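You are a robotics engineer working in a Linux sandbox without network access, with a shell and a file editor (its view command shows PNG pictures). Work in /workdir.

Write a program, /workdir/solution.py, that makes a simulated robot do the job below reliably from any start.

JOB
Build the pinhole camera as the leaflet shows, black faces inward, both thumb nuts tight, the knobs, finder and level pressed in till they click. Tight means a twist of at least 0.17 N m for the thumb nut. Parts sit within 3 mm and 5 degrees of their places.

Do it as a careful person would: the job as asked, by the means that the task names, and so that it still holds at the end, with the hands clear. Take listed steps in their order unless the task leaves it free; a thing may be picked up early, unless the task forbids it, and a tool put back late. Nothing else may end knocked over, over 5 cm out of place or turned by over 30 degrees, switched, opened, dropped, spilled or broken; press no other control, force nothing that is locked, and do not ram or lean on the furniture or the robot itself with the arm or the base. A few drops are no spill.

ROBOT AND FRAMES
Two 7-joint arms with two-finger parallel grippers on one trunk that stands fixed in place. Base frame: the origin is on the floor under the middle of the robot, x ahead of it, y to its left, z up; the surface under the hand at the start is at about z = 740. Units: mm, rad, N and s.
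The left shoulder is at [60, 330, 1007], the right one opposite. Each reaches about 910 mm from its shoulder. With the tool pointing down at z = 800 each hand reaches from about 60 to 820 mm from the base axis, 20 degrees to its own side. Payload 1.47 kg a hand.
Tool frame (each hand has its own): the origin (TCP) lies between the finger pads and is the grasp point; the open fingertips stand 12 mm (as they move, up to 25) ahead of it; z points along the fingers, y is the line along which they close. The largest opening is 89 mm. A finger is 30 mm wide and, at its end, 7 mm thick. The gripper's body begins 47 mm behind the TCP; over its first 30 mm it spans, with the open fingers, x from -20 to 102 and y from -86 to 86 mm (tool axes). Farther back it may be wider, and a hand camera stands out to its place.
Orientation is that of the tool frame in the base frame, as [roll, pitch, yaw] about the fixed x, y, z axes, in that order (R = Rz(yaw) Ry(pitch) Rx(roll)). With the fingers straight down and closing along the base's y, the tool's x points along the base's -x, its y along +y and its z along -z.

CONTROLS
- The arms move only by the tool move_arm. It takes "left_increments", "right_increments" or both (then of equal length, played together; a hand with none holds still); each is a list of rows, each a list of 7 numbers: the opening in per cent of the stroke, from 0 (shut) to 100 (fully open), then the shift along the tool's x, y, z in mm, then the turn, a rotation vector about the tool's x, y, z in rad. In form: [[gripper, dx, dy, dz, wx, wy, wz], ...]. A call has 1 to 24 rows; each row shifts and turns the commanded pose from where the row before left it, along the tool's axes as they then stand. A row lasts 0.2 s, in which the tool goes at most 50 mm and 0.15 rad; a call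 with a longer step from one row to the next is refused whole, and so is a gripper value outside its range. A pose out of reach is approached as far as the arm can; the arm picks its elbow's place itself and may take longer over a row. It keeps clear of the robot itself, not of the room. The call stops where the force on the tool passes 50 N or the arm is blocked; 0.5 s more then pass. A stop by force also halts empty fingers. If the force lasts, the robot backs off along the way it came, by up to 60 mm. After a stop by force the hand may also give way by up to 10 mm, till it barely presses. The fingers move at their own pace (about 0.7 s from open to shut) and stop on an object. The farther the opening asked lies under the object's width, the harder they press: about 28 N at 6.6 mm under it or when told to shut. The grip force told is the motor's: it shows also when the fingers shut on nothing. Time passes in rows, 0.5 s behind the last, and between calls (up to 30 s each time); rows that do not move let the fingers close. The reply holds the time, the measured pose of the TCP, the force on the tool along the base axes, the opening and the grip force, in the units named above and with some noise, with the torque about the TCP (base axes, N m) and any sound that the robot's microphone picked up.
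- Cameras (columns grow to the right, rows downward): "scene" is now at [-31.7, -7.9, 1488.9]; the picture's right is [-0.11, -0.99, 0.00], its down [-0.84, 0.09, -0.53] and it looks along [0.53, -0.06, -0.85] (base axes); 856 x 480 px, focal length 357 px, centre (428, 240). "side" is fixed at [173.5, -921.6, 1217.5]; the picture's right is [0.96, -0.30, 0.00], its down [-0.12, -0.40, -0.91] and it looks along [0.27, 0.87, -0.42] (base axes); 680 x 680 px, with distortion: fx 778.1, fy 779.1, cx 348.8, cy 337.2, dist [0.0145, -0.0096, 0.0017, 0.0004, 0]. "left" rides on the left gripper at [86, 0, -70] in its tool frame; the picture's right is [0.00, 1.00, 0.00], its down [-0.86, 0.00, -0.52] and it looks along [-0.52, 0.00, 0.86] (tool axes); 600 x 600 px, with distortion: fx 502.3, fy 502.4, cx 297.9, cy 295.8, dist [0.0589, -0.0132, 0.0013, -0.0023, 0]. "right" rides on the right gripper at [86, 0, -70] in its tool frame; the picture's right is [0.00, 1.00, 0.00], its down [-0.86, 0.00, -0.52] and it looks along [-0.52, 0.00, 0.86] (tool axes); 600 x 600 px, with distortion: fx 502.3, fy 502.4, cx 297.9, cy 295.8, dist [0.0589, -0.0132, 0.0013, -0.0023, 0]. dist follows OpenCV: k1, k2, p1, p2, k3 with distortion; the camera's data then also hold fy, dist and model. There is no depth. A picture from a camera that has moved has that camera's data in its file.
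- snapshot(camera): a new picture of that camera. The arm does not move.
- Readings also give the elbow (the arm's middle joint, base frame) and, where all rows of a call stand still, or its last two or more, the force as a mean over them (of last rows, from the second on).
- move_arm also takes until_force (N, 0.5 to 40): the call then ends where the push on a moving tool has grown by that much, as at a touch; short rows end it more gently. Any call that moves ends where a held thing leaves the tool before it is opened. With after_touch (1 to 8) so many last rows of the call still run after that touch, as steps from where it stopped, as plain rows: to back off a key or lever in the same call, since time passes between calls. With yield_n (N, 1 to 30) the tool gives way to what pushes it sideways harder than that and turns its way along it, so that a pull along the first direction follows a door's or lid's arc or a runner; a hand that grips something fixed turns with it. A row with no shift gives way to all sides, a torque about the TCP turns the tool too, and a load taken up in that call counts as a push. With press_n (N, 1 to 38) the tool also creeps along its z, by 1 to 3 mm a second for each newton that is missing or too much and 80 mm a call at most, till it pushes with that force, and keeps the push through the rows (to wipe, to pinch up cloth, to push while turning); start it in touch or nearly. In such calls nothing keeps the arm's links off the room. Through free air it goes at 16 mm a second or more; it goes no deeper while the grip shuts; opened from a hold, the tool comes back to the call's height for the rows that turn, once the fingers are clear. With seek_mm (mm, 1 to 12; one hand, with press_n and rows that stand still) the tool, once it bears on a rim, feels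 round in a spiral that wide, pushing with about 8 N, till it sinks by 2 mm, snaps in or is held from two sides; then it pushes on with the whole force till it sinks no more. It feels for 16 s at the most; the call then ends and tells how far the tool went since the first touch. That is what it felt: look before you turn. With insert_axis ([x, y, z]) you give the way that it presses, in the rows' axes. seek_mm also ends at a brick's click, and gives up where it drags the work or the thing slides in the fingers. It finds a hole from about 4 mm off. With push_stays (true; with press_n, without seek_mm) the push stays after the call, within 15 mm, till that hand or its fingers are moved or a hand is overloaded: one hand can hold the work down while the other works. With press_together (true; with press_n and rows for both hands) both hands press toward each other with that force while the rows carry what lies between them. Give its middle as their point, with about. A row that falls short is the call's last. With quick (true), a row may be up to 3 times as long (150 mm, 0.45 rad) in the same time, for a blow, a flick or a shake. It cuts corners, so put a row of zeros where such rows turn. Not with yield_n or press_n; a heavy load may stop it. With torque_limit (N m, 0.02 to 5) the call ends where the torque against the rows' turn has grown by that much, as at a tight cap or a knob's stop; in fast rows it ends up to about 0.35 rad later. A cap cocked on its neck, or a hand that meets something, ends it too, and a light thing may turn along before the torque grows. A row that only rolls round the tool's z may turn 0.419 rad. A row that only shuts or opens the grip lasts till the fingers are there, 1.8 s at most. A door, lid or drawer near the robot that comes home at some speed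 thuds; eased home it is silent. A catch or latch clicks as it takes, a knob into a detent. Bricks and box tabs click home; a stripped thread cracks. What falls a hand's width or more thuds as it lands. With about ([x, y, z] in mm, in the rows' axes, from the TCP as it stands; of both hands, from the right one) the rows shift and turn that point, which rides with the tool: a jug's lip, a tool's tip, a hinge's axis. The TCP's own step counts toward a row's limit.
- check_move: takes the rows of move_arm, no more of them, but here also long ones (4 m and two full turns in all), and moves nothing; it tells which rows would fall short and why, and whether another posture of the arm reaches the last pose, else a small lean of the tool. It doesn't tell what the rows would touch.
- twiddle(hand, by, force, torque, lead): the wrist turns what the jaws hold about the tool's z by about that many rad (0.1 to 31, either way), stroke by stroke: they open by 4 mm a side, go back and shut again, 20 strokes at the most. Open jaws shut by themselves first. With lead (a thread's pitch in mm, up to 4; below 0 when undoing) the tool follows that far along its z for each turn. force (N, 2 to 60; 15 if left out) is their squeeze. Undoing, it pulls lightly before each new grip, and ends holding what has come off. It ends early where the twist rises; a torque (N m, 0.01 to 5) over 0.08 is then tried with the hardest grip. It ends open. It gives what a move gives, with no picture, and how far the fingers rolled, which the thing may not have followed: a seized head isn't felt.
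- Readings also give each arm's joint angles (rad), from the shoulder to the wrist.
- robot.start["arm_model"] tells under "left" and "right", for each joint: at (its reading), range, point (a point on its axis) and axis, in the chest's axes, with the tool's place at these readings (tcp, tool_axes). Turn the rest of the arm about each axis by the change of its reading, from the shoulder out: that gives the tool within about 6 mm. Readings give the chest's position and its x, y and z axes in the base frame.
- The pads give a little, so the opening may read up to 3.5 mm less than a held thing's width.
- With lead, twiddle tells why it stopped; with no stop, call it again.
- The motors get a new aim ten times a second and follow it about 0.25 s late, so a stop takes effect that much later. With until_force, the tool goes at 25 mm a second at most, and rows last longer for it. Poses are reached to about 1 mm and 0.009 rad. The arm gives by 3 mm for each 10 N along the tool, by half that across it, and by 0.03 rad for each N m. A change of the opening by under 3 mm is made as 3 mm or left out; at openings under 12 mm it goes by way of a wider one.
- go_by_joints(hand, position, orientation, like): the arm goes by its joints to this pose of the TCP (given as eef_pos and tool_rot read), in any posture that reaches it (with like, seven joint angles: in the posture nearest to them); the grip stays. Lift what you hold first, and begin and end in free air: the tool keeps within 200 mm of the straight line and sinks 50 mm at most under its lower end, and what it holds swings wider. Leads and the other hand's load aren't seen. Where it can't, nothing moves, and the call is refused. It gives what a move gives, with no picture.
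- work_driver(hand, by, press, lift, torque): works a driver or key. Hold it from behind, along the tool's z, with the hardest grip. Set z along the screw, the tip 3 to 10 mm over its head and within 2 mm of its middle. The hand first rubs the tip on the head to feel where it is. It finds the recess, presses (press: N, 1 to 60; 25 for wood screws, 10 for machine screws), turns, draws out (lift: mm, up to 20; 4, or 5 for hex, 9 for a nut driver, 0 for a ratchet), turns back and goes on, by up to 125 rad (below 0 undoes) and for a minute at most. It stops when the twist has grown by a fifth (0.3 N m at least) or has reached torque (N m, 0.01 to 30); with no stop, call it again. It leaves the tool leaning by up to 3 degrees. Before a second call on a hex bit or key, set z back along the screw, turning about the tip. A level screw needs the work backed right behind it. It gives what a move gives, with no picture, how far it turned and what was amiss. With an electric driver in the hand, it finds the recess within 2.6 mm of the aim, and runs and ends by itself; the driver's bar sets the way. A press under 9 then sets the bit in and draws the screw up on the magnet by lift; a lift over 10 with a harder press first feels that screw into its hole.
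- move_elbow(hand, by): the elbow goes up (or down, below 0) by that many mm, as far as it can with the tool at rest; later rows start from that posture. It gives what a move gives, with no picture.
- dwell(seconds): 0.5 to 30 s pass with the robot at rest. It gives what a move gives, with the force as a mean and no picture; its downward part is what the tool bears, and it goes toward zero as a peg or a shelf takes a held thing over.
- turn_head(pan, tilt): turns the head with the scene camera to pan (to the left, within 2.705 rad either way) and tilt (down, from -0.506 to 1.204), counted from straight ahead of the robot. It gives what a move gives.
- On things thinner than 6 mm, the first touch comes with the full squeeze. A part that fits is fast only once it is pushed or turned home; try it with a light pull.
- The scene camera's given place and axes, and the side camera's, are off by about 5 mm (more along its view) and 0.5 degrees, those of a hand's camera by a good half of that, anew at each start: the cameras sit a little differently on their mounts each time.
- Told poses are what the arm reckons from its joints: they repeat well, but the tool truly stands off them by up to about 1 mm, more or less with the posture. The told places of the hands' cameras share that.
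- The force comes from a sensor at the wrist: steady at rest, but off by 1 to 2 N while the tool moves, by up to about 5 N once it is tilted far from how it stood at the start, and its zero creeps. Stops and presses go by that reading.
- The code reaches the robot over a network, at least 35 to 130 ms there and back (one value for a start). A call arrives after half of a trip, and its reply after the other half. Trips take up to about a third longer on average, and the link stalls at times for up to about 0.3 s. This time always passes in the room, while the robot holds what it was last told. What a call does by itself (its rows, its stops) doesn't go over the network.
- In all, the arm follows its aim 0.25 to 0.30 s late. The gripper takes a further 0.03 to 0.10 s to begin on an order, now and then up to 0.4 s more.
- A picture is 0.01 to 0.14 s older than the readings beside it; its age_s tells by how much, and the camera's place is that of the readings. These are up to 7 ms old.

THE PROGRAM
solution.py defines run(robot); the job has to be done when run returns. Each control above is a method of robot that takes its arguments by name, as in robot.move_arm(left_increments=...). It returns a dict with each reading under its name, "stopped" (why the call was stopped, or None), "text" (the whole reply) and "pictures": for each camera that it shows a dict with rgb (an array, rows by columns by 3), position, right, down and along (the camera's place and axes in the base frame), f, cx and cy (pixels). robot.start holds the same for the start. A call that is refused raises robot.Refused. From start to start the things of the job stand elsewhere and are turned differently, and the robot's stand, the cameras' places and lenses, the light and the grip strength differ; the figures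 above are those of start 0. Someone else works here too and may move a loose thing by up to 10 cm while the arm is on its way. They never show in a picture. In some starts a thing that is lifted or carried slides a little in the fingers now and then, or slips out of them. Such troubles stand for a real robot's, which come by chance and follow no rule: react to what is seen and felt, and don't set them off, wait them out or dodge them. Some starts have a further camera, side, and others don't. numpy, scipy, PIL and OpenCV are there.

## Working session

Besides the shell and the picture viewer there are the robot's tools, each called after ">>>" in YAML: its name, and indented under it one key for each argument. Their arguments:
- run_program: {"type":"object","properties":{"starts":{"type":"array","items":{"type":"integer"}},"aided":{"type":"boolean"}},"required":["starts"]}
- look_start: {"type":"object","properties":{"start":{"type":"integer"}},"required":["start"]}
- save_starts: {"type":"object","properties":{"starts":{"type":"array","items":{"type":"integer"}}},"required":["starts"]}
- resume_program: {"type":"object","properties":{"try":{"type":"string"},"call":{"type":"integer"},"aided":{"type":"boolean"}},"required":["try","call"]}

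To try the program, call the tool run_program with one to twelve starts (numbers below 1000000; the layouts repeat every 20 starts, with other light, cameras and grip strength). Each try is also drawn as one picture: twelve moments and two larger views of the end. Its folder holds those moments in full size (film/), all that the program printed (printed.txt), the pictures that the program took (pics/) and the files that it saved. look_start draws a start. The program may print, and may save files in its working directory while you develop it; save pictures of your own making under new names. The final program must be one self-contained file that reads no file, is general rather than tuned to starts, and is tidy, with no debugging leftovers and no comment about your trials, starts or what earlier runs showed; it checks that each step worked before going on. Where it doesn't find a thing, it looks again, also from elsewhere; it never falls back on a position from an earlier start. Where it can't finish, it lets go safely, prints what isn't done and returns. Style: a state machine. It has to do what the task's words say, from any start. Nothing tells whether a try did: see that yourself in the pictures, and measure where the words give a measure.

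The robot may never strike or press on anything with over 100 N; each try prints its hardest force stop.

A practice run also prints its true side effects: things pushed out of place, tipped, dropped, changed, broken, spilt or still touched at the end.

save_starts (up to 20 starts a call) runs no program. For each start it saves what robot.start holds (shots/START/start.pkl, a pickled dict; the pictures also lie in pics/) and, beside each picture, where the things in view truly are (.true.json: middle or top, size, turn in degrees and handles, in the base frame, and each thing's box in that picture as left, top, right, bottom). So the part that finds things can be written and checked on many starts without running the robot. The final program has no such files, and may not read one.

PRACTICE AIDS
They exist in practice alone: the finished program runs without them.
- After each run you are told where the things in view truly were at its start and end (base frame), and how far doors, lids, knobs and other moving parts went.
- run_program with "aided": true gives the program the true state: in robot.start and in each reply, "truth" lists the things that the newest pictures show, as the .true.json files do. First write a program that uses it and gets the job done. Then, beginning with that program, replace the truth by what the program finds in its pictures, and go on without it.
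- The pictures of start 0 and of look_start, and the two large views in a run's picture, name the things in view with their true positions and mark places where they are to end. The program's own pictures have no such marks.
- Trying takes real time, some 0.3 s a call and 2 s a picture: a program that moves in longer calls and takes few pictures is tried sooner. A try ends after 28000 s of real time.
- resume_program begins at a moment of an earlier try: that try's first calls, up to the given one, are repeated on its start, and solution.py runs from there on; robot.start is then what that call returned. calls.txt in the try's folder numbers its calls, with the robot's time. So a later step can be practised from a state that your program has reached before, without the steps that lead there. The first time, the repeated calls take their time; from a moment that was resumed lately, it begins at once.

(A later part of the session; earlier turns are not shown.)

>>> run_program:
  starts: [143,144,145,146,147,148,149,150,157,158]

```text
start 143: the program ran to its end; ended at 1641 s after 956 calls; force stops 0; side effects: none; picture: runs/043_start143/film.png
truly, at the start (base frame, mm): camera base middle [493.0, -31.0, 790.0], turned -133.0 degrees; end block middle [740.0, 126.0, 775.0], turned -1.0 degrees; light baffle middle [480.0, 385.0, 778.0], turned 0.0 degrees; film roller middle [480.0, -310.0, 790.0], turned -90.0 degrees; end block middle [335.0, -179.0, 775.0], turned -2.0 degrees; light baffle middle [480.0, 305.0, 778.0], turned 0.0 degrees; film roller middle [480.0, -370.0, 790.0], turned -90.0 degrees; film roll middle [677.0, 47.0, 772.0], turned 128.0 degrees; empty spool middle [480.0, 195.0, 794.0], turned -90.0 degrees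; front panel middle [622.0, 471.0, 775.0], turned 19.0 degrees; window panel middle [635.0, 340.0, 779.0], turned -90.0 degrees; pinhole plate middle [559.0, 195.0, 778.0], turned -90.0 degrees; sliding shutter middle [634.0, 195.0, 792.0], turned -90.0 degrees; top plate middle [622.0, -275.0, 772.0], turned -90.0 degrees; thumb nut middle [597.0, 102.0, 747.0], turned -139.0 degrees; thumb nut middle [404.0, -191.0, 747.0], turned 102.0 degrees
truly, at the end (base frame, mm): camera base middle [490.0, -31.0, 790.0], turned -133.0 degrees; end block middle [544.0, 28.0, 789.0], turned 47.0 degrees; light baffle middle [465.0, -49.0, 788.0], turned 47.0 degrees; film roller middle [523.0, -19.0, 786.0], turned -83.0 degrees; end block middle [436.0, -90.0, 789.0], turned -132.0 degrees; light baffle middle [507.0, -4.0, 788.0], turned -133.0 degrees; film roller middle [481.0, -64.0, 786.0], turned -58.0 degrees; film roll middle [526.0, 8.0, 787.0], turned 19.0 degrees; empty spool middle [455.0, -70.0, 786.0], turned -114.0 degrees; front panel middle [472.0, -14.0, 789.0], turned -133.0 degrees; window panel middle [508.0, -48.0, 789.0], turned 47.0 degrees; pinhole plate middle [475.0, -18.0, 788.0], turned -133.0 degrees; sliding shutter middle [468.0, -12.0, 802.0], turned -133.0 degrees; top plate middle [491.0, -31.0, 828.0], turned -133.0 degrees; thumb nut middle [545.0, 28.0, 839.0], turned -17.0 degrees; thumb nut middle [436.0, -90.0, 839.0], turned -112.0 degrees
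grip: the grip missed
grip: the grip missed
grip: the grip missed
grip: the grip missed
The camera is built.

start 144: the program ran to its end; ended at 1547 s after 875 calls; force stops 0; side effects: none; picture: runs/043_start144/film.png
truly, at the start (base frame, mm): camera base middle [526.0, -84.0, 790.0], turned 1.0 degrees; end block middle [705.0, -301.0, 775.0], turned -114.0 degrees; light baffle middle [430.0, 335.0, 778.0], turned 0.0 degrees; film roller middle [430.0, -360.0, 790.0], turned -90.0 degrees; end block middle [288.0, -37.0, 775.0], turned -173.0 degrees; light baffle middle [430.0, 255.0, 778.0], turned 0.0 degrees; film roller middle [430.0, -420.0, 790.0], turned -90.0 degrees; film roll middle [327.0, 126.0, 772.0], turned -88.0 degrees; empty spool middle [430.0, 145.0, 794.0], turned -90.0 degrees; front panel middle [676.0, 169.0, 749.0], turned -89.0 degrees; window panel middle [585.0, 290.0, 779.0], turned -90.0 degrees; pinhole plate middle [509.0, 145.0, 778.0], turned -90.0 degrees; sliding shutter middle [584.0, 145.0, 792.0], turned -90.0 degrees; top plate middle [572.0, -325.0, 772.0], turned -90.0 degrees; thumb nut middle [373.0, -83.0, 747.0], turned 119.0 degrees; thumb nut middle [390.0, -297.0, 751.0], turned -75.0 degrees
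truly, at the end (base frame, mm): camera base middle [527.0, -86.0, 790.0], turned -1.0 degrees; end block middle [607.0, -88.0, 789.0], turned -1.0 degrees; light baffle middle [558.0, -93.0, 788.0], turned 179.0 degrees; film roller middle [497.0, -69.0, 786.0], turned -72.0 degrees; end block middle [447.0, -85.0, 789.0], turned 178.0 degrees; light baffle middle [496.0, -92.0, 788.0], turned -2.0 degrees; film roller middle [558.0, -71.0, 786.0], turned -79.0 degrees; film roll middle [475.0, -85.0, 786.0], turned -63.0 degrees; empty spool middle [580.0, -87.0, 787.0], turned -116.0 degrees; front panel middle [526.0, -112.0, 789.0], turned -1.0 degrees; window panel middle [528.0, -61.0, 789.0], turned 179.0 degrees; pinhole plate middle [527.0, -107.0, 788.0], turned -1.0 degrees; sliding shutter middle [526.0, -117.0, 802.0], turned -1.0 degrees; top plate middle [528.0, -87.0, 828.0], turned -1.0 degrees; thumb nut middle [447.0, -85.0, 839.0], turned -146.0 degrees; thumb nut middle [607.0, -88.0, 839.0], turned 31.0 degrees
grip: the part has slipped out of the fingers
The camera is built.

start 145: the program ran to its end; ended at 1410 s after 743 calls; force stops 0; side effects: none; picture: runs/043_start145/film.png
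truly, at the start (base frame, mm): camera base middle [426.0, 107.0, 790.0], turned -100.0 degrees; end block middle [597.0, 249.0, 775.0], turned 34.0 degrees; light baffle middle [292.0, 460.0, 778.0], turned 7.0 degrees; film roller middle [455.0, -175.0, 790.0], turned -89.0 degrees; end block middle [534.0, 119.0, 775.0], turned -97.0 degrees; light baffle middle [301.0, 381.0, 778.0], turned 7.0 degrees; film roller middle [457.0, -235.0, 790.0], turned -89.0 degrees; film roll middle [612.0, 73.0, 772.0], turned 7.0 degrees; empty spool middle [314.0, 272.0, 794.0], turned -83.0 degrees; front panel middle [377.0, 425.0, 779.0], turned -83.0 degrees; window panel middle [451.0, 434.0, 779.0], turned -83.0 degrees; pinhole plate middle [393.0, 281.0, 778.0], turned -83.0 degrees; sliding shutter middle [467.0, 290.0, 792.0], turned -83.0 degrees; top plate middle [597.0, -136.0, 772.0], turned -89.0 degrees; thumb nut middle [297.0, -149.0, 747.0], turned -148.0 degrees; thumb nut middle [319.0, -319.0, 747.0], turned 85.0 degrees
truly, at the end (base frame, mm): camera base middle [426.0, 104.0, 790.0], turned -101.0 degrees; end block middle [410.0, 25.0, 789.0], turned -102.0 degrees; light baffle middle [414.0, 75.0, 788.0], turned -102.0 degrees; film roller middle [448.0, 131.0, 786.0], turned -57.0 degrees; end block middle [442.0, 182.0, 789.0], turned 79.0 degrees; light baffle middle [426.0, 136.0, 788.0], turned 78.0 degrees; film roller middle [435.0, 70.0, 786.0], turned -57.0 degrees; film roll middle [437.0, 155.0, 786.0], turned -121.0 degrees; empty spool middle [416.0, 52.0, 787.0], turned -82.0 degrees; front panel middle [402.0, 108.0, 789.0], turned -102.0 degrees; window panel middle [450.0, 99.0, 789.0], turned 78.0 degrees; pinhole plate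 middle [406.0, 107.0, 788.0], turned -102.0 degrees; sliding shutter middle [397.0, 110.0, 802.0], turned 78.0 degrees; top plate middle [427.0, 103.0, 828.0], turned -101.0 degrees; thumb nut middle [442.0, 182.0, 839.0], turned -38.0 degrees; thumb nut middle [410.0, 26.0, 839.0], turned -119.0 degrees
The camera is built.

start 146: the program ran to its end; ended at 1460 s after 753 calls; force stops 0; side effects: none; picture: runs/043_start146/film.png
truly, at the start (base frame, mm): camera base middle [272.0, -122.0, 790.0], turned 80.0 degrees; end block middle [398.0, -72.0, 775.0], turned 63.0 degrees; light baffle middle [279.0, 323.0, 778.0], turned 12.0 degrees; film roller middle [378.0, -322.0, 790.0], turned -89.0 degrees; end block middle [585.0, 35.0, 775.0], turned -112.0 degrees; light baffle middle [295.0, 244.0, 778.0], turned 12.0 degrees; film roller middle [379.0, -382.0, 790.0], turned -89.0 degrees; film roll middle [272.0, -252.0, 772.0], turned -81.0 degrees; empty spool middle [317.0, 136.0, 794.0], turned -78.0 degrees; front panel middle [356.0, 513.0, 749.0], turned -18.0 degrees; window panel middle [440.0, 310.0, 779.0], turned -78.0 degrees; pinhole plate middle [395.0, 152.0, 778.0], turned -78.0 degrees; sliding shutter middle [468.0, 167.0, 792.0], turned -78.0 degrees; top plate middle [520.0, -285.0, 772.0], turned -89.0 degrees; thumb nut middle [583.0, -249.0, 747.0], turned 170.0 degrees; thumb nut middle [299.0, -341.0, 747.0], turned -57.0 degrees
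truly, at the end (base frame, mm): camera base middle [269.0, -120.0, 790.0], turned 81.0 degrees; end block middle [257.0, -199.0, 789.0], turned -99.0 degrees; light baffle middle [280.0, -91.0, 788.0], turned 81.0 degrees; film roller middle [249.0, -148.0, 786.0], turned -54.0 degrees; end block middle [280.0, -41.0, 789.0], turned 81.0 degrees; light baffle middle [271.0, -151.0, 788.0], turned 82.0 degrees; film roller middle [258.0, -87.0, 786.0], turned -53.0 degrees; film roll middle [261.0, -173.0, 786.0], turned -65.0 degrees; empty spool middle [277.0, -68.0, 786.0], turned 172.0 degrees; front panel middle [294.0, -125.0, 789.0], turned 82.0 degrees; window panel middle [244.0, -116.0, 789.0], turned -98.0 degrees; pinhole plate middle [289.0, -124.0, 788.0], turned -98.0 degrees; sliding shutter middle [299.0, -126.0, 802.0], turned 82.0 degrees; top plate middle [269.0, -120.0, 828.0], turned 82.0 degrees; thumb nut middle [281.0, -41.0, 839.0], turned -56.0 degrees; thumb nut middle [257.0, -199.0, 839.0], turned -160.0 degrees
The camera is built.

start 147: the program ran to its end; ended at 1656 s after 944 calls; force stops 0; side effects: none; picture: runs/043_start147/film.png
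truly, at the start (base frame, mm): camera base middle [450.0, 171.0, 790.0], turned 2.0 degrees; end block middle [440.0, 14.0, 775.0], turned 150.0 degrees; light baffle middle [397.0, 502.0, 778.0], turned 4.0 degrees; film roller middle [430.0, -210.0, 790.0], turned -90.0 degrees; end block middle [341.0, -167.0, 775.0], turned 106.0 degrees; light baffle middle [403.0, 422.0, 778.0], turned 4.0 degrees; film roller middle [430.0, -270.0, 790.0], turned -90.0 degrees; film roll middle [639.0, 284.0, 772.0], turned 142.0 degrees; empty spool middle [411.0, 312.0, 794.0], turned -86.0 degrees; front panel middle [342.0, 338.0, 749.0], turned -84.0 degrees; window panel middle [555.0, 468.0, 779.0], turned -86.0 degrees; pinhole plate middle [490.0, 318.0, 778.0], turned -86.0 degrees; sliding shutter middle [564.0, 323.0, 792.0], turned -86.0 degrees; top plate middle [572.0, -175.0, 772.0], turned -90.0 degrees; thumb nut middle [674.0, 89.0, 747.0], turned 130.0 degrees; thumb nut middle [653.0, -8.0, 747.0], turned 81.0 degrees
truly, at the end (base frame, mm): camera base middle [449.0, 171.0, 790.0], turned 2.0 degrees; end block middle [368.0, 169.0, 789.0], turned -177.0 degrees; light baffle middle [480.0, 165.0, 788.0], turned 1.0 degrees; film roller middle [417.0, 186.0, 786.0], turned -85.0 degrees; end block middle [528.0, 174.0, 789.0], turned 2.0 degrees; light baffle middle [418.0, 164.0, 788.0], turned -179.0 degrees; film roller middle [479.0, 187.0, 786.0], turned -41.0 degrees; film roll middle [396.0, 169.0, 786.0], turned 23.0 degrees; empty spool middle [502.0, 172.0, 786.0], turned -144.0 degrees; front panel middle [449.0, 146.0, 789.0], turned 2.0 degrees; window panel middle [447.0, 196.0, 789.0], turned -178.0 degrees; pinhole plate middle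 [449.0, 151.0, 788.0], turned 2.0 degrees; sliding shutter middle [450.0, 141.0, 802.0], turned 2.0 degrees; top plate middle [448.0, 171.0, 828.0], turned 2.0 degrees; thumb nut middle [369.0, 169.0, 839.0], turned -72.0 degrees; thumb nut middle [529.0, 173.0, 839.0], turned 165.0 degrees
carry: the part has slipped out of the fingers
grip: the part has slipped out of the fingers
carry: the part has slipped out of the fingers
The camera is built.

start 148: the program ran to its end; ended at 1337 s after 740 calls; force stops 0; side effects: none; picture: runs/043_start148/film.png
truly, at the start (base frame, mm): camera base middle [362.0, -24.0, 790.0], turned 0.0 degrees; end block middle [590.0, 74.0, 775.0], turned -21.0 degrees; light baffle middle [340.0, 449.0, 778.0], turned -19.0 degrees; film roller middle [380.0, -260.0, 790.0], turned -90.0 degrees; end block middle [401.0, 101.0, 775.0], turned 142.0 degrees; light baffle middle [314.0, 373.0, 778.0], turned -19.0 degrees; film roller middle [380.0, -320.0, 790.0], turned -90.0 degrees; film roll middle [527.0, -45.0, 772.0], turned 151.0 degrees; empty spool middle [279.0, 269.0, 794.0], turned -109.0 degrees; front panel middle [644.0, 417.0, 749.0], turned 115.0 degrees; window panel middle [472.0, 357.0, 779.0], turned -109.0 degrees; pinhole plate middle [354.0, 244.0, 778.0], turned -109.0 degrees; sliding shutter middle [424.0, 220.0, 792.0], turned -109.0 degrees; top plate middle [522.0, -225.0, 772.0], turned -90.0 degrees; thumb nut middle [514.0, 45.0, 747.0], turned 15.0 degrees; thumb nut middle [248.0, -166.0, 747.0], turned -150.0 degrees
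truly, at the end (base frame, mm): camera base middle [363.0, -25.0, 790.0], turned -1.0 degrees; end block middle [443.0, -27.0, 789.0], turned -1.0 degrees; light baffle middle [394.0, -32.0, 788.0], turned -1.0 degrees; film roller middle [333.0, -9.0, 786.0], turned -80.0 degrees; end block middle [283.0, -24.0, 789.0], turned 179.0 degrees; light baffle middle [332.0, -31.0, 788.0], turned 179.0 degrees; film roller middle [394.0, -10.0, 786.0], turned -76.0 degrees; film roll middle [310.0, -24.0, 786.0], turned 29.0 degrees; empty spool middle [416.0, -26.0, 786.0], turned 62.0 degrees; front panel middle [362.0, -51.0, 789.0], turned -1.0 degrees; window panel middle [363.0, 0.0, 789.0], turned 179.0 degrees; pinhole plate middle [362.0, -45.0, 788.0], turned 179.0 degrees; sliding shutter middle [361.0, -56.0, 802.0], turned -1.0 degrees; top plate middle [363.0, -25.0, 828.0], turned -1.0 degrees; thumb nut middle [443.0, -26.0, 839.0], turned -142.0 degrees; thumb nut middle [283.0, -24.0, 839.0], turned -4.0 degrees
approach: the front panel isn't seen before the fingers
The camera is built.

start 149: the program ran to its end; ended at 1694 s after 993 calls; force stops 0; side effects: none; picture: runs/043_start149/film.png
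truly, at the start (base frame, mm): camera base middle [541.0, -52.0, 790.0], turned 81.0 degrees; end block middle [669.0, -234.0, 775.0], turned -142.0 degrees; light baffle middle [337.0, 308.0, 778.0], turned 6.0 degrees; film roller middle [430.0, -410.0, 790.0], turned -90.0 degrees; end block middle [399.0, -59.0, 775.0], turned 61.0 degrees; light baffle middle [346.0, 228.0, 778.0], turned 6.0 degrees; film roller middle [430.0, -470.0, 790.0], turned -90.0 degrees; film roll middle [684.0, -130.0, 772.0], turned -33.0 degrees; empty spool middle [358.0, 119.0, 794.0], turned -84.0 degrees; front panel middle [626.0, 216.0, 749.0], turned 75.0 degrees; window panel middle [496.0, 280.0, 779.0], turned -84.0 degrees; pinhole plate middle [437.0, 127.0, 778.0], turned -84.0 degrees; sliding shutter middle [511.0, 135.0, 792.0], turned -84.0 degrees; top plate middle [572.0, -375.0, 772.0], turned -90.0 degrees; thumb nut middle [414.0, -234.0, 747.0], turned 38.0 degrees; thumb nut middle [465.0, -345.0, 765.0], turned -105.0 degrees
truly, at the end (base frame, mm): camera base middle [536.0, -52.0, 790.0], turned 75.0 degrees; end block middle [557.0, 25.0, 789.0], turned 75.0 degrees; light baffle middle [550.0, -23.0, 788.0], turned -105.0 degrees; film roller middle [513.0, -78.0, 786.0], turned -57.0 degrees; end block middle [516.0, -130.0, 789.0], turned -107.0 degrees; light baffle middle [534.0, -84.0, 788.0], turned 75.0 degrees; film roller middle [529.0, -18.0, 786.0], turned -60.0 degrees; film roll middle [523.0, -104.0, 786.0], turned -139.0 degrees; empty spool middle [550.0, -1.0, 786.0], turned 174.0 degrees; front panel middle [561.0, -60.0, 789.0], turned 75.0 degrees; window panel middle [513.0, -45.0, 789.0], turned -105.0 degrees; pinhole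 plate middle [556.0, -58.0, 788.0], turned -105.0 degrees; sliding shutter middle [565.0, -61.0, 802.0], turned -105.0 degrees; top plate middle [537.0, -52.0, 828.0], turned 75.0 degrees; thumb nut middle [516.0, -129.0, 839.0], turned 100.0 degrees; thumb nut middle [557.0, 25.0, 839.0], turned 61.0 degrees
carry: the part has slipped out of the fingers
carry: the part has slipped out of the fingers
grip: the part has slipped out of the fingers
grip: the part has slipped out of the fingers
grip: the part has slipped out of the fingers
grip: the part has slipped out of the fingers
The camera is built.

start 150: the program ran to its end; ended at 1386 s after 735 calls; force stops 0; side effects: none; picture: runs/043_start150/film.png
truly, at the start (base frame, mm): camera base middle [461.0, 34.0, 790.0], turned -75.0 degrees; end block middle [637.0, 39.0, 775.0], turned 178.0 degrees; light baffle middle [461.0, 456.0, 778.0], turned 4.0 degrees; film roller middle [487.0, -285.0, 790.0], turned -87.0 degrees; end block middle [638.0, 159.0, 775.0], turned 164.0 degrees; light baffle middle [466.0, 377.0, 778.0], turned 4.0 degrees; film roller middle [490.0, -345.0, 790.0], turned -87.0 degrees; film roll middle [356.0, 215.0, 772.0], turned -109.0 degrees; empty spool middle [473.0, 267.0, 794.0], turned -86.0 degrees; front panel middle [348.0, 321.0, 775.0], turned -119.0 degrees; window panel middle [619.0, 421.0, 779.0], turned -86.0 degrees; pinhole plate middle [552.0, 272.0, 778.0], turned -86.0 degrees; sliding shutter middle [626.0, 276.0, 792.0], turned -86.0 degrees; top plate middle [627.0, -243.0, 772.0], turned -87.0 degrees; thumb nut middle [294.0, -123.0, 747.0], turned 126.0 degrees; thumb nut middle [554.0, -198.0, 765.0], turned 4.0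 degrees
truly, at the end (base frame, mm): camera base middle [463.0, 32.0, 790.0], turned -77.0 degrees; end block middle [480.0, -46.0, 789.0], turned -76.0 degrees; light baffle middle [463.0, 0.0, 788.0], turned -77.0 degrees; film roller middle [471.0, 65.0, 786.0], turned -62.0 degrees; end block middle [445.0, 110.0, 789.0], turned 103.0 degrees; light baffle middle [449.0, 60.0, 788.0], turned 103.0 degrees; film roller middle [485.0, 5.0, 786.0], turned -37.0 degrees; film roll middle [451.0, 84.0, 786.0], turned -42.0 degrees; empty spool middle [474.0, -20.0, 786.0], turned -106.0 degrees; front panel middle [438.0, 25.0, 789.0], turned -77.0 degrees; window panel middle [487.0, 37.0, 789.0], turned 102.0 degrees; pinhole plate middle [443.0, 26.0, 788.0], turned -77.0 degrees; sliding shutter middle [434.0, 24.0, 802.0], turned -78.0 degrees; top plate middle [462.0, 32.0, 828.0], turned -77.0 degrees; thumb nut middle [445.0, 110.0, 839.0], turned -5.0 degrees; thumb nut middle [480.0, -46.0, 839.0], turned 146.0 degrees
The camera is built.

start 157: the program ran to its end; ended at 1473 s after 816 calls; force stops 0; side effects: none; picture: runs/043_start157/film.png
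truly, at the start (base frame, mm): camera base middle [333.0, -130.0, 790.0], turned 18.0 degrees; end block middle [274.0, 163.0, 775.0], turned -33.0 degrees; light baffle middle [412.0, 297.0, 778.0], turned 14.0 degrees; film roller middle [391.0, -450.0, 790.0], turned -89.0 degrees; end block middle [554.0, -130.0, 775.0], turned 126.0 degrees; light baffle middle [431.0, 220.0, 778.0], turned 14.0 degrees; film roller middle [391.0, -510.0, 790.0], turned -89.0 degrees; film roll middle [500.0, 10.0, 772.0], turned 31.0 degrees; empty spool middle [458.0, 113.0, 794.0], turned -76.0 degrees; front panel middle [302.0, 21.0, 749.0], turned -71.0 degrees; window panel middle [574.0, 291.0, 779.0], turned -76.0 degrees; pinhole plate middle [535.0, 132.0, 778.0], turned -76.0 degrees; sliding shutter middle [607.0, 150.0, 792.0], turned -76.0 degrees; top plate middle [532.0, -414.0, 772.0], turned -89.0 degrees; thumb nut middle [437.0, 25.0, 747.0], turned -121.0 degrees; thumb nut middle [345.0, -427.0, 747.0], turned 1.0 degrees
truly, at the end (base frame, mm): camera base middle [332.0, -130.0, 790.0], turned 15.0 degrees; end block middle [409.0, -109.0, 789.0], turned 14.0 degrees; light baffle middle [363.0, -128.0, 788.0], turned 15.0 degrees; film roller middle [298.0, -123.0, 786.0], turned -38.0 degrees; end block middle [254.0, -151.0, 789.0], turned -167.0 degrees; light baffle middle [304.0, -144.0, 788.0], turned 15.0 degrees; film roller middle [358.0, -107.0, 786.0], turned -50.0 degrees; film roll middle [280.0, -143.0, 787.0], turned 101.0 degrees; empty spool middle [383.0, -117.0, 786.0], turned -30.0 degrees; front panel middle [337.0, -154.0, 789.0], turned 15.0 degrees; window panel middle [326.0, -106.0, 789.0], turned -165.0 degrees;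 pinhole plate middle [336.0, -150.0, 788.0], turned -165.0 degrees; sliding shutter middle [338.0, -159.0, 802.0], turned -165.0 degrees; top plate middle [332.0, -130.0, 828.0], turned 15.0 degrees; thumb nut middle [254.0, -150.0, 839.0], turned -4.0 degrees; thumb nut middle [409.0, -109.0, 839.0], turned 137.0 degrees
carry: the part has slipped out of the fingers
The camera is built.

start 158: the program ran to its end; ended at 1290 s after 715 calls; force stops 0; side effects: none; picture: runs/043_start158/film.png
truly, at the start (base frame, mm): camera base middle [476.0, -67.0, 790.0], turned 10.0 degrees; end block middle [729.0, -317.0, 775.0], turned 2.0 degrees; light baffle middle [493.0, 284.0, 778.0], turned 2.0 degrees; film roller middle [442.0, -317.0, 790.0], turned -96.0 degrees; end block middle [649.0, -125.0, 775.0], turned -90.0 degrees; light baffle middle [496.0, 204.0, 778.0], turned 2.0 degrees; film roller middle [436.0, -377.0, 790.0], turned -96.0 degrees; film roll middle [349.0, -110.0, 772.0], turned -167.0 degrees; empty spool middle [501.0, 94.0, 794.0], turned -88.0 degrees; front panel middle [515.0, 385.0, 775.0], turned 10.0 degrees; window panel middle [650.0, 245.0, 779.0], turned -88.0 degrees; pinhole plate middle [580.0, 97.0, 778.0], turned -88.0 degrees; sliding shutter middle [654.0, 100.0, 792.0], turned -88.0 degrees; top plate middle [587.0, -297.0, 772.0], turned -96.0 degrees; thumb nut middle [652.0, -186.0, 747.0], turned 72.0 degrees; thumb nut middle [610.0, 12.0, 747.0], turned 156.0 degrees
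truly, at the end (base frame, mm): camera base middle [479.0, -66.0, 790.0], turned 8.0 degrees; end block middle [558.0, -55.0, 789.0], turned 9.0 degrees; light baffle middle [510.0, -68.0, 788.0], turned 8.0 degrees; film roller middle [446.0, -55.0, 786.0], turned -67.0 degrees; end block middle [399.0, -77.0, 789.0], turned -172.0 degrees; light baffle middle [449.0, -77.0, 788.0], turned 7.0 degrees; film roller middle [507.0, -46.0, 786.0], turned -67.0 degrees; film roll middle [426.0, -73.0, 786.0], turned -178.0 degrees; empty spool middle [531.0, -59.0, 786.0], turned -100.0 degrees; front panel middle [483.0, -91.0, 789.0], turned 8.0 degrees; window panel middle [475.0, -41.0, 789.0], turned -172.0 degrees; pinhole plate middle [482.0, -86.0, 788.0], turned -172.0 degrees; sliding shutter middle [484.0, -96.0, 802.0], turned 8.0 degrees; top plate middle [478.0, -66.0, 828.0], turned 8.0 degrees; thumb nut middle [558.0, -55.0, 839.0], turned -142.0 degrees; thumb nut middle [399.0, -77.0, 839.0], turned -50.0 degrees
The camera is built.
```

```bash
cd /workdir; cmp solution.py runs/043_start143/solution.py && echo same; grep -n "#D\|note(\|show(\|open(" solution.py | grep -v is_open | head; python - <<'E'
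import glob
from PIL import Image, ImageDraw
runs=sorted(glob.glob('/workdir/runs/043_*'))
im=Image.new('RGB',(5*380,2*380))
for i,r in enumerate(runs):
    fs=sorted([f for f in glob.glob(r+'/pics/*.png') if 'left' in f or 'right' in f],key=lambda f:int(f.split('/')[-1].split('_')[0]))
    p=Image.open(fs[-1]).convert('RGB'); p.thumbnail((380,380)); ImageDraw.Draw(p).text((4,4),r[-8:]+' '+fs[-1].split('/')[-1],fill='yellow')
    im.paste(p,((i%5)*380,(i//5)*380))
im.save('/workdir/v/a.png')
print(sorted(f.split('/')[-1] for f in glob.glob(runs[0]+'/film/*')))
E
grep -n "def tighten" -A32 solution.py; grep -n "^TIGHT\|^TORQUE" solution.py
```

```text
same
['00_0s.png', '01_47s.png', '02_97s.png', '03_159s.png', '04_222s.png', '05_340s.png', '06_472s.png', '07_809s.png', '08_965s.png', '09_1188s.png', '10_1389s.png', '11_1641s.png']
2897:    def tighten(self):
2898-        """One hand holds the camera down by one nut while the other turns the other nut tight."""
2899-        bench, step = self.bench, self.slack[0]
2900-        seat = STEPS[step][1]
2901-        near, far = (apply(bench.base.T, seat[:3, 3] * (k, 1, 1)) for k in (1, -1))
2902-        arms = sorted(self.arms, key=lambda arm: arm.side * (far - near)[1])
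2903-        for arm, helper, needed in ((*arms, True), (*arms[::-1], True), (*arms, False), (*arms[::-1], False)):
2904-            over = self.plumb(arm, near + (4 + tip_at(25)) * UP, 40)
2905-            arm.grip = 100 * 40 / STROKE
2906-            if self.travel(arm, raised(over, 35)) and (self.hold_down(helper, far + 14 * UP, over) or not needed):
2907-                break
2908-        else:
2909-            raise Trouble("no way to the thumb nut")
2910-        if not self.locate_base(arm.look()):
2911-            raise Trouble("the camera isn't made out")
2912-        over = pose(apply(bench.base.T, seat[:3, 3]) - near) @ over
2913-        if not arm.follow([raised(over, 30), over], until_force=8):
2914-            raise Trouble("the fingers met something")
2915-        arm.settle(over)
2916-        reply = arm.call("twiddle", hand=arm.hand, by=8.0, force=30, torque=NUT_TWIST, lead=NUT_LEAD / 8)
2917-        for each in (arm, helper):
2918-            each.follow([raised(each.aim, 40 * (not each.parked))], stride=15)
2919-        if "torque" not in (reply["stopped"] or ""):
2920-            raise Trouble("the thumb nut isn't tight yet")
2921-        self.slack.remove(step)
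2922-        return self.choose
2923-
2924-    def press(self):
2925-        """Presses the part home with the shut fingertips."""
2926-        arm, shape = self.arm, self.kind.shape
2927-        tool, arm.grip = self.plumb(arm, self.target[:3, 3] + (shape.hi[2] + tip_at(0)) * UP, 0), 0.0
2928-        self.bench.things.append(Thing(self.kind, raised(self.target, min(self.kind.entry[0], 15))))
2929-        moved = self.travel(arm, raised(tool, 24))
```

View /workdir/v/a.png

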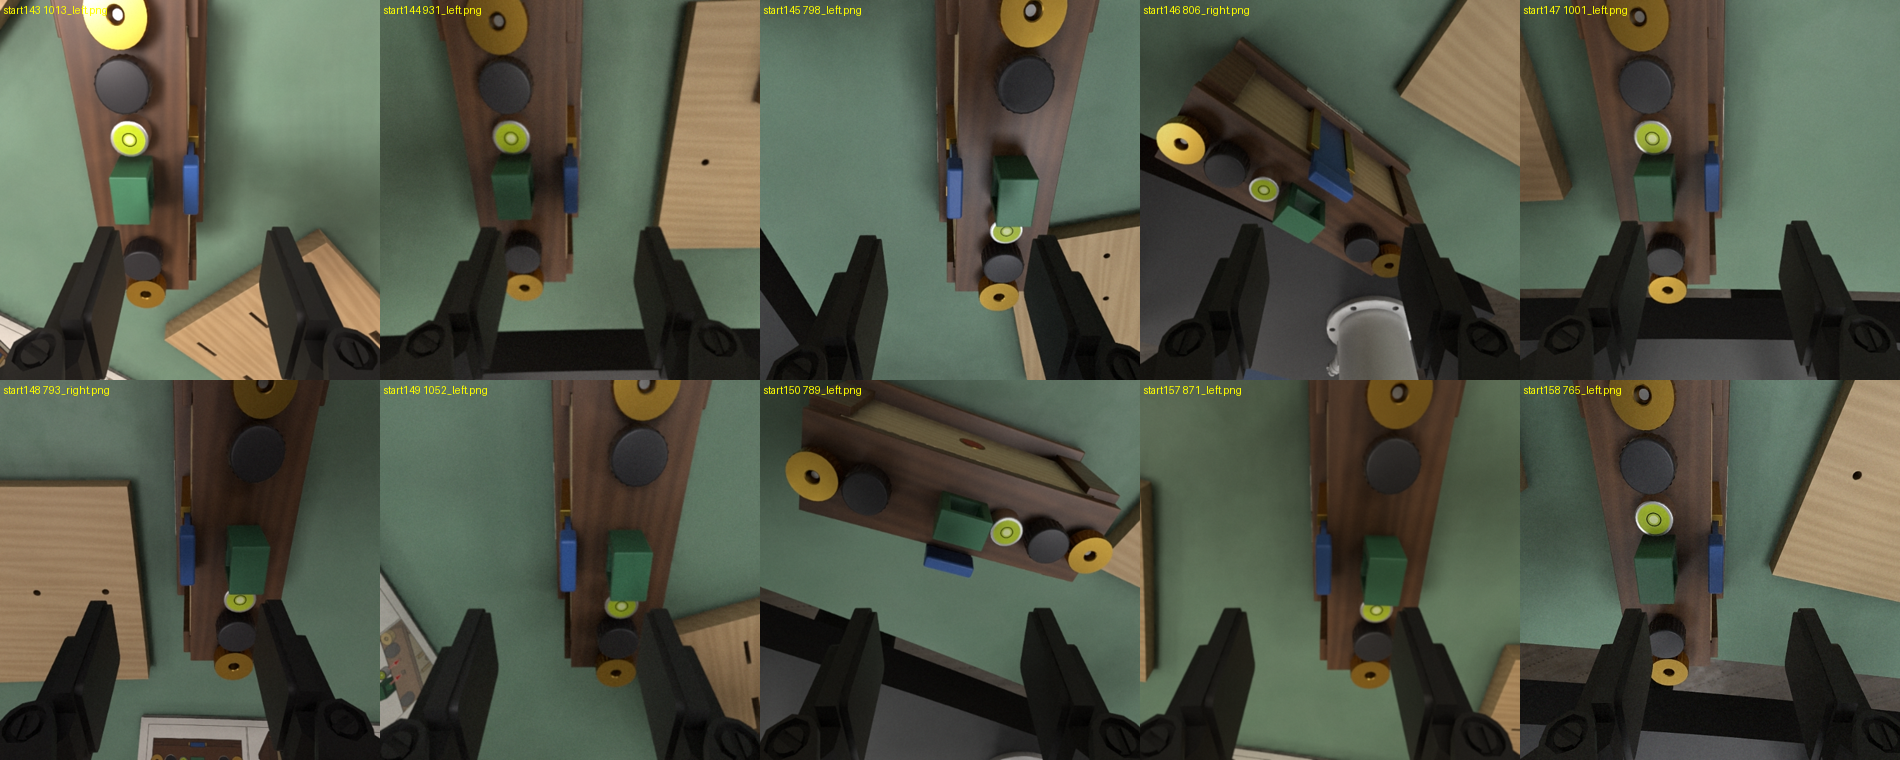

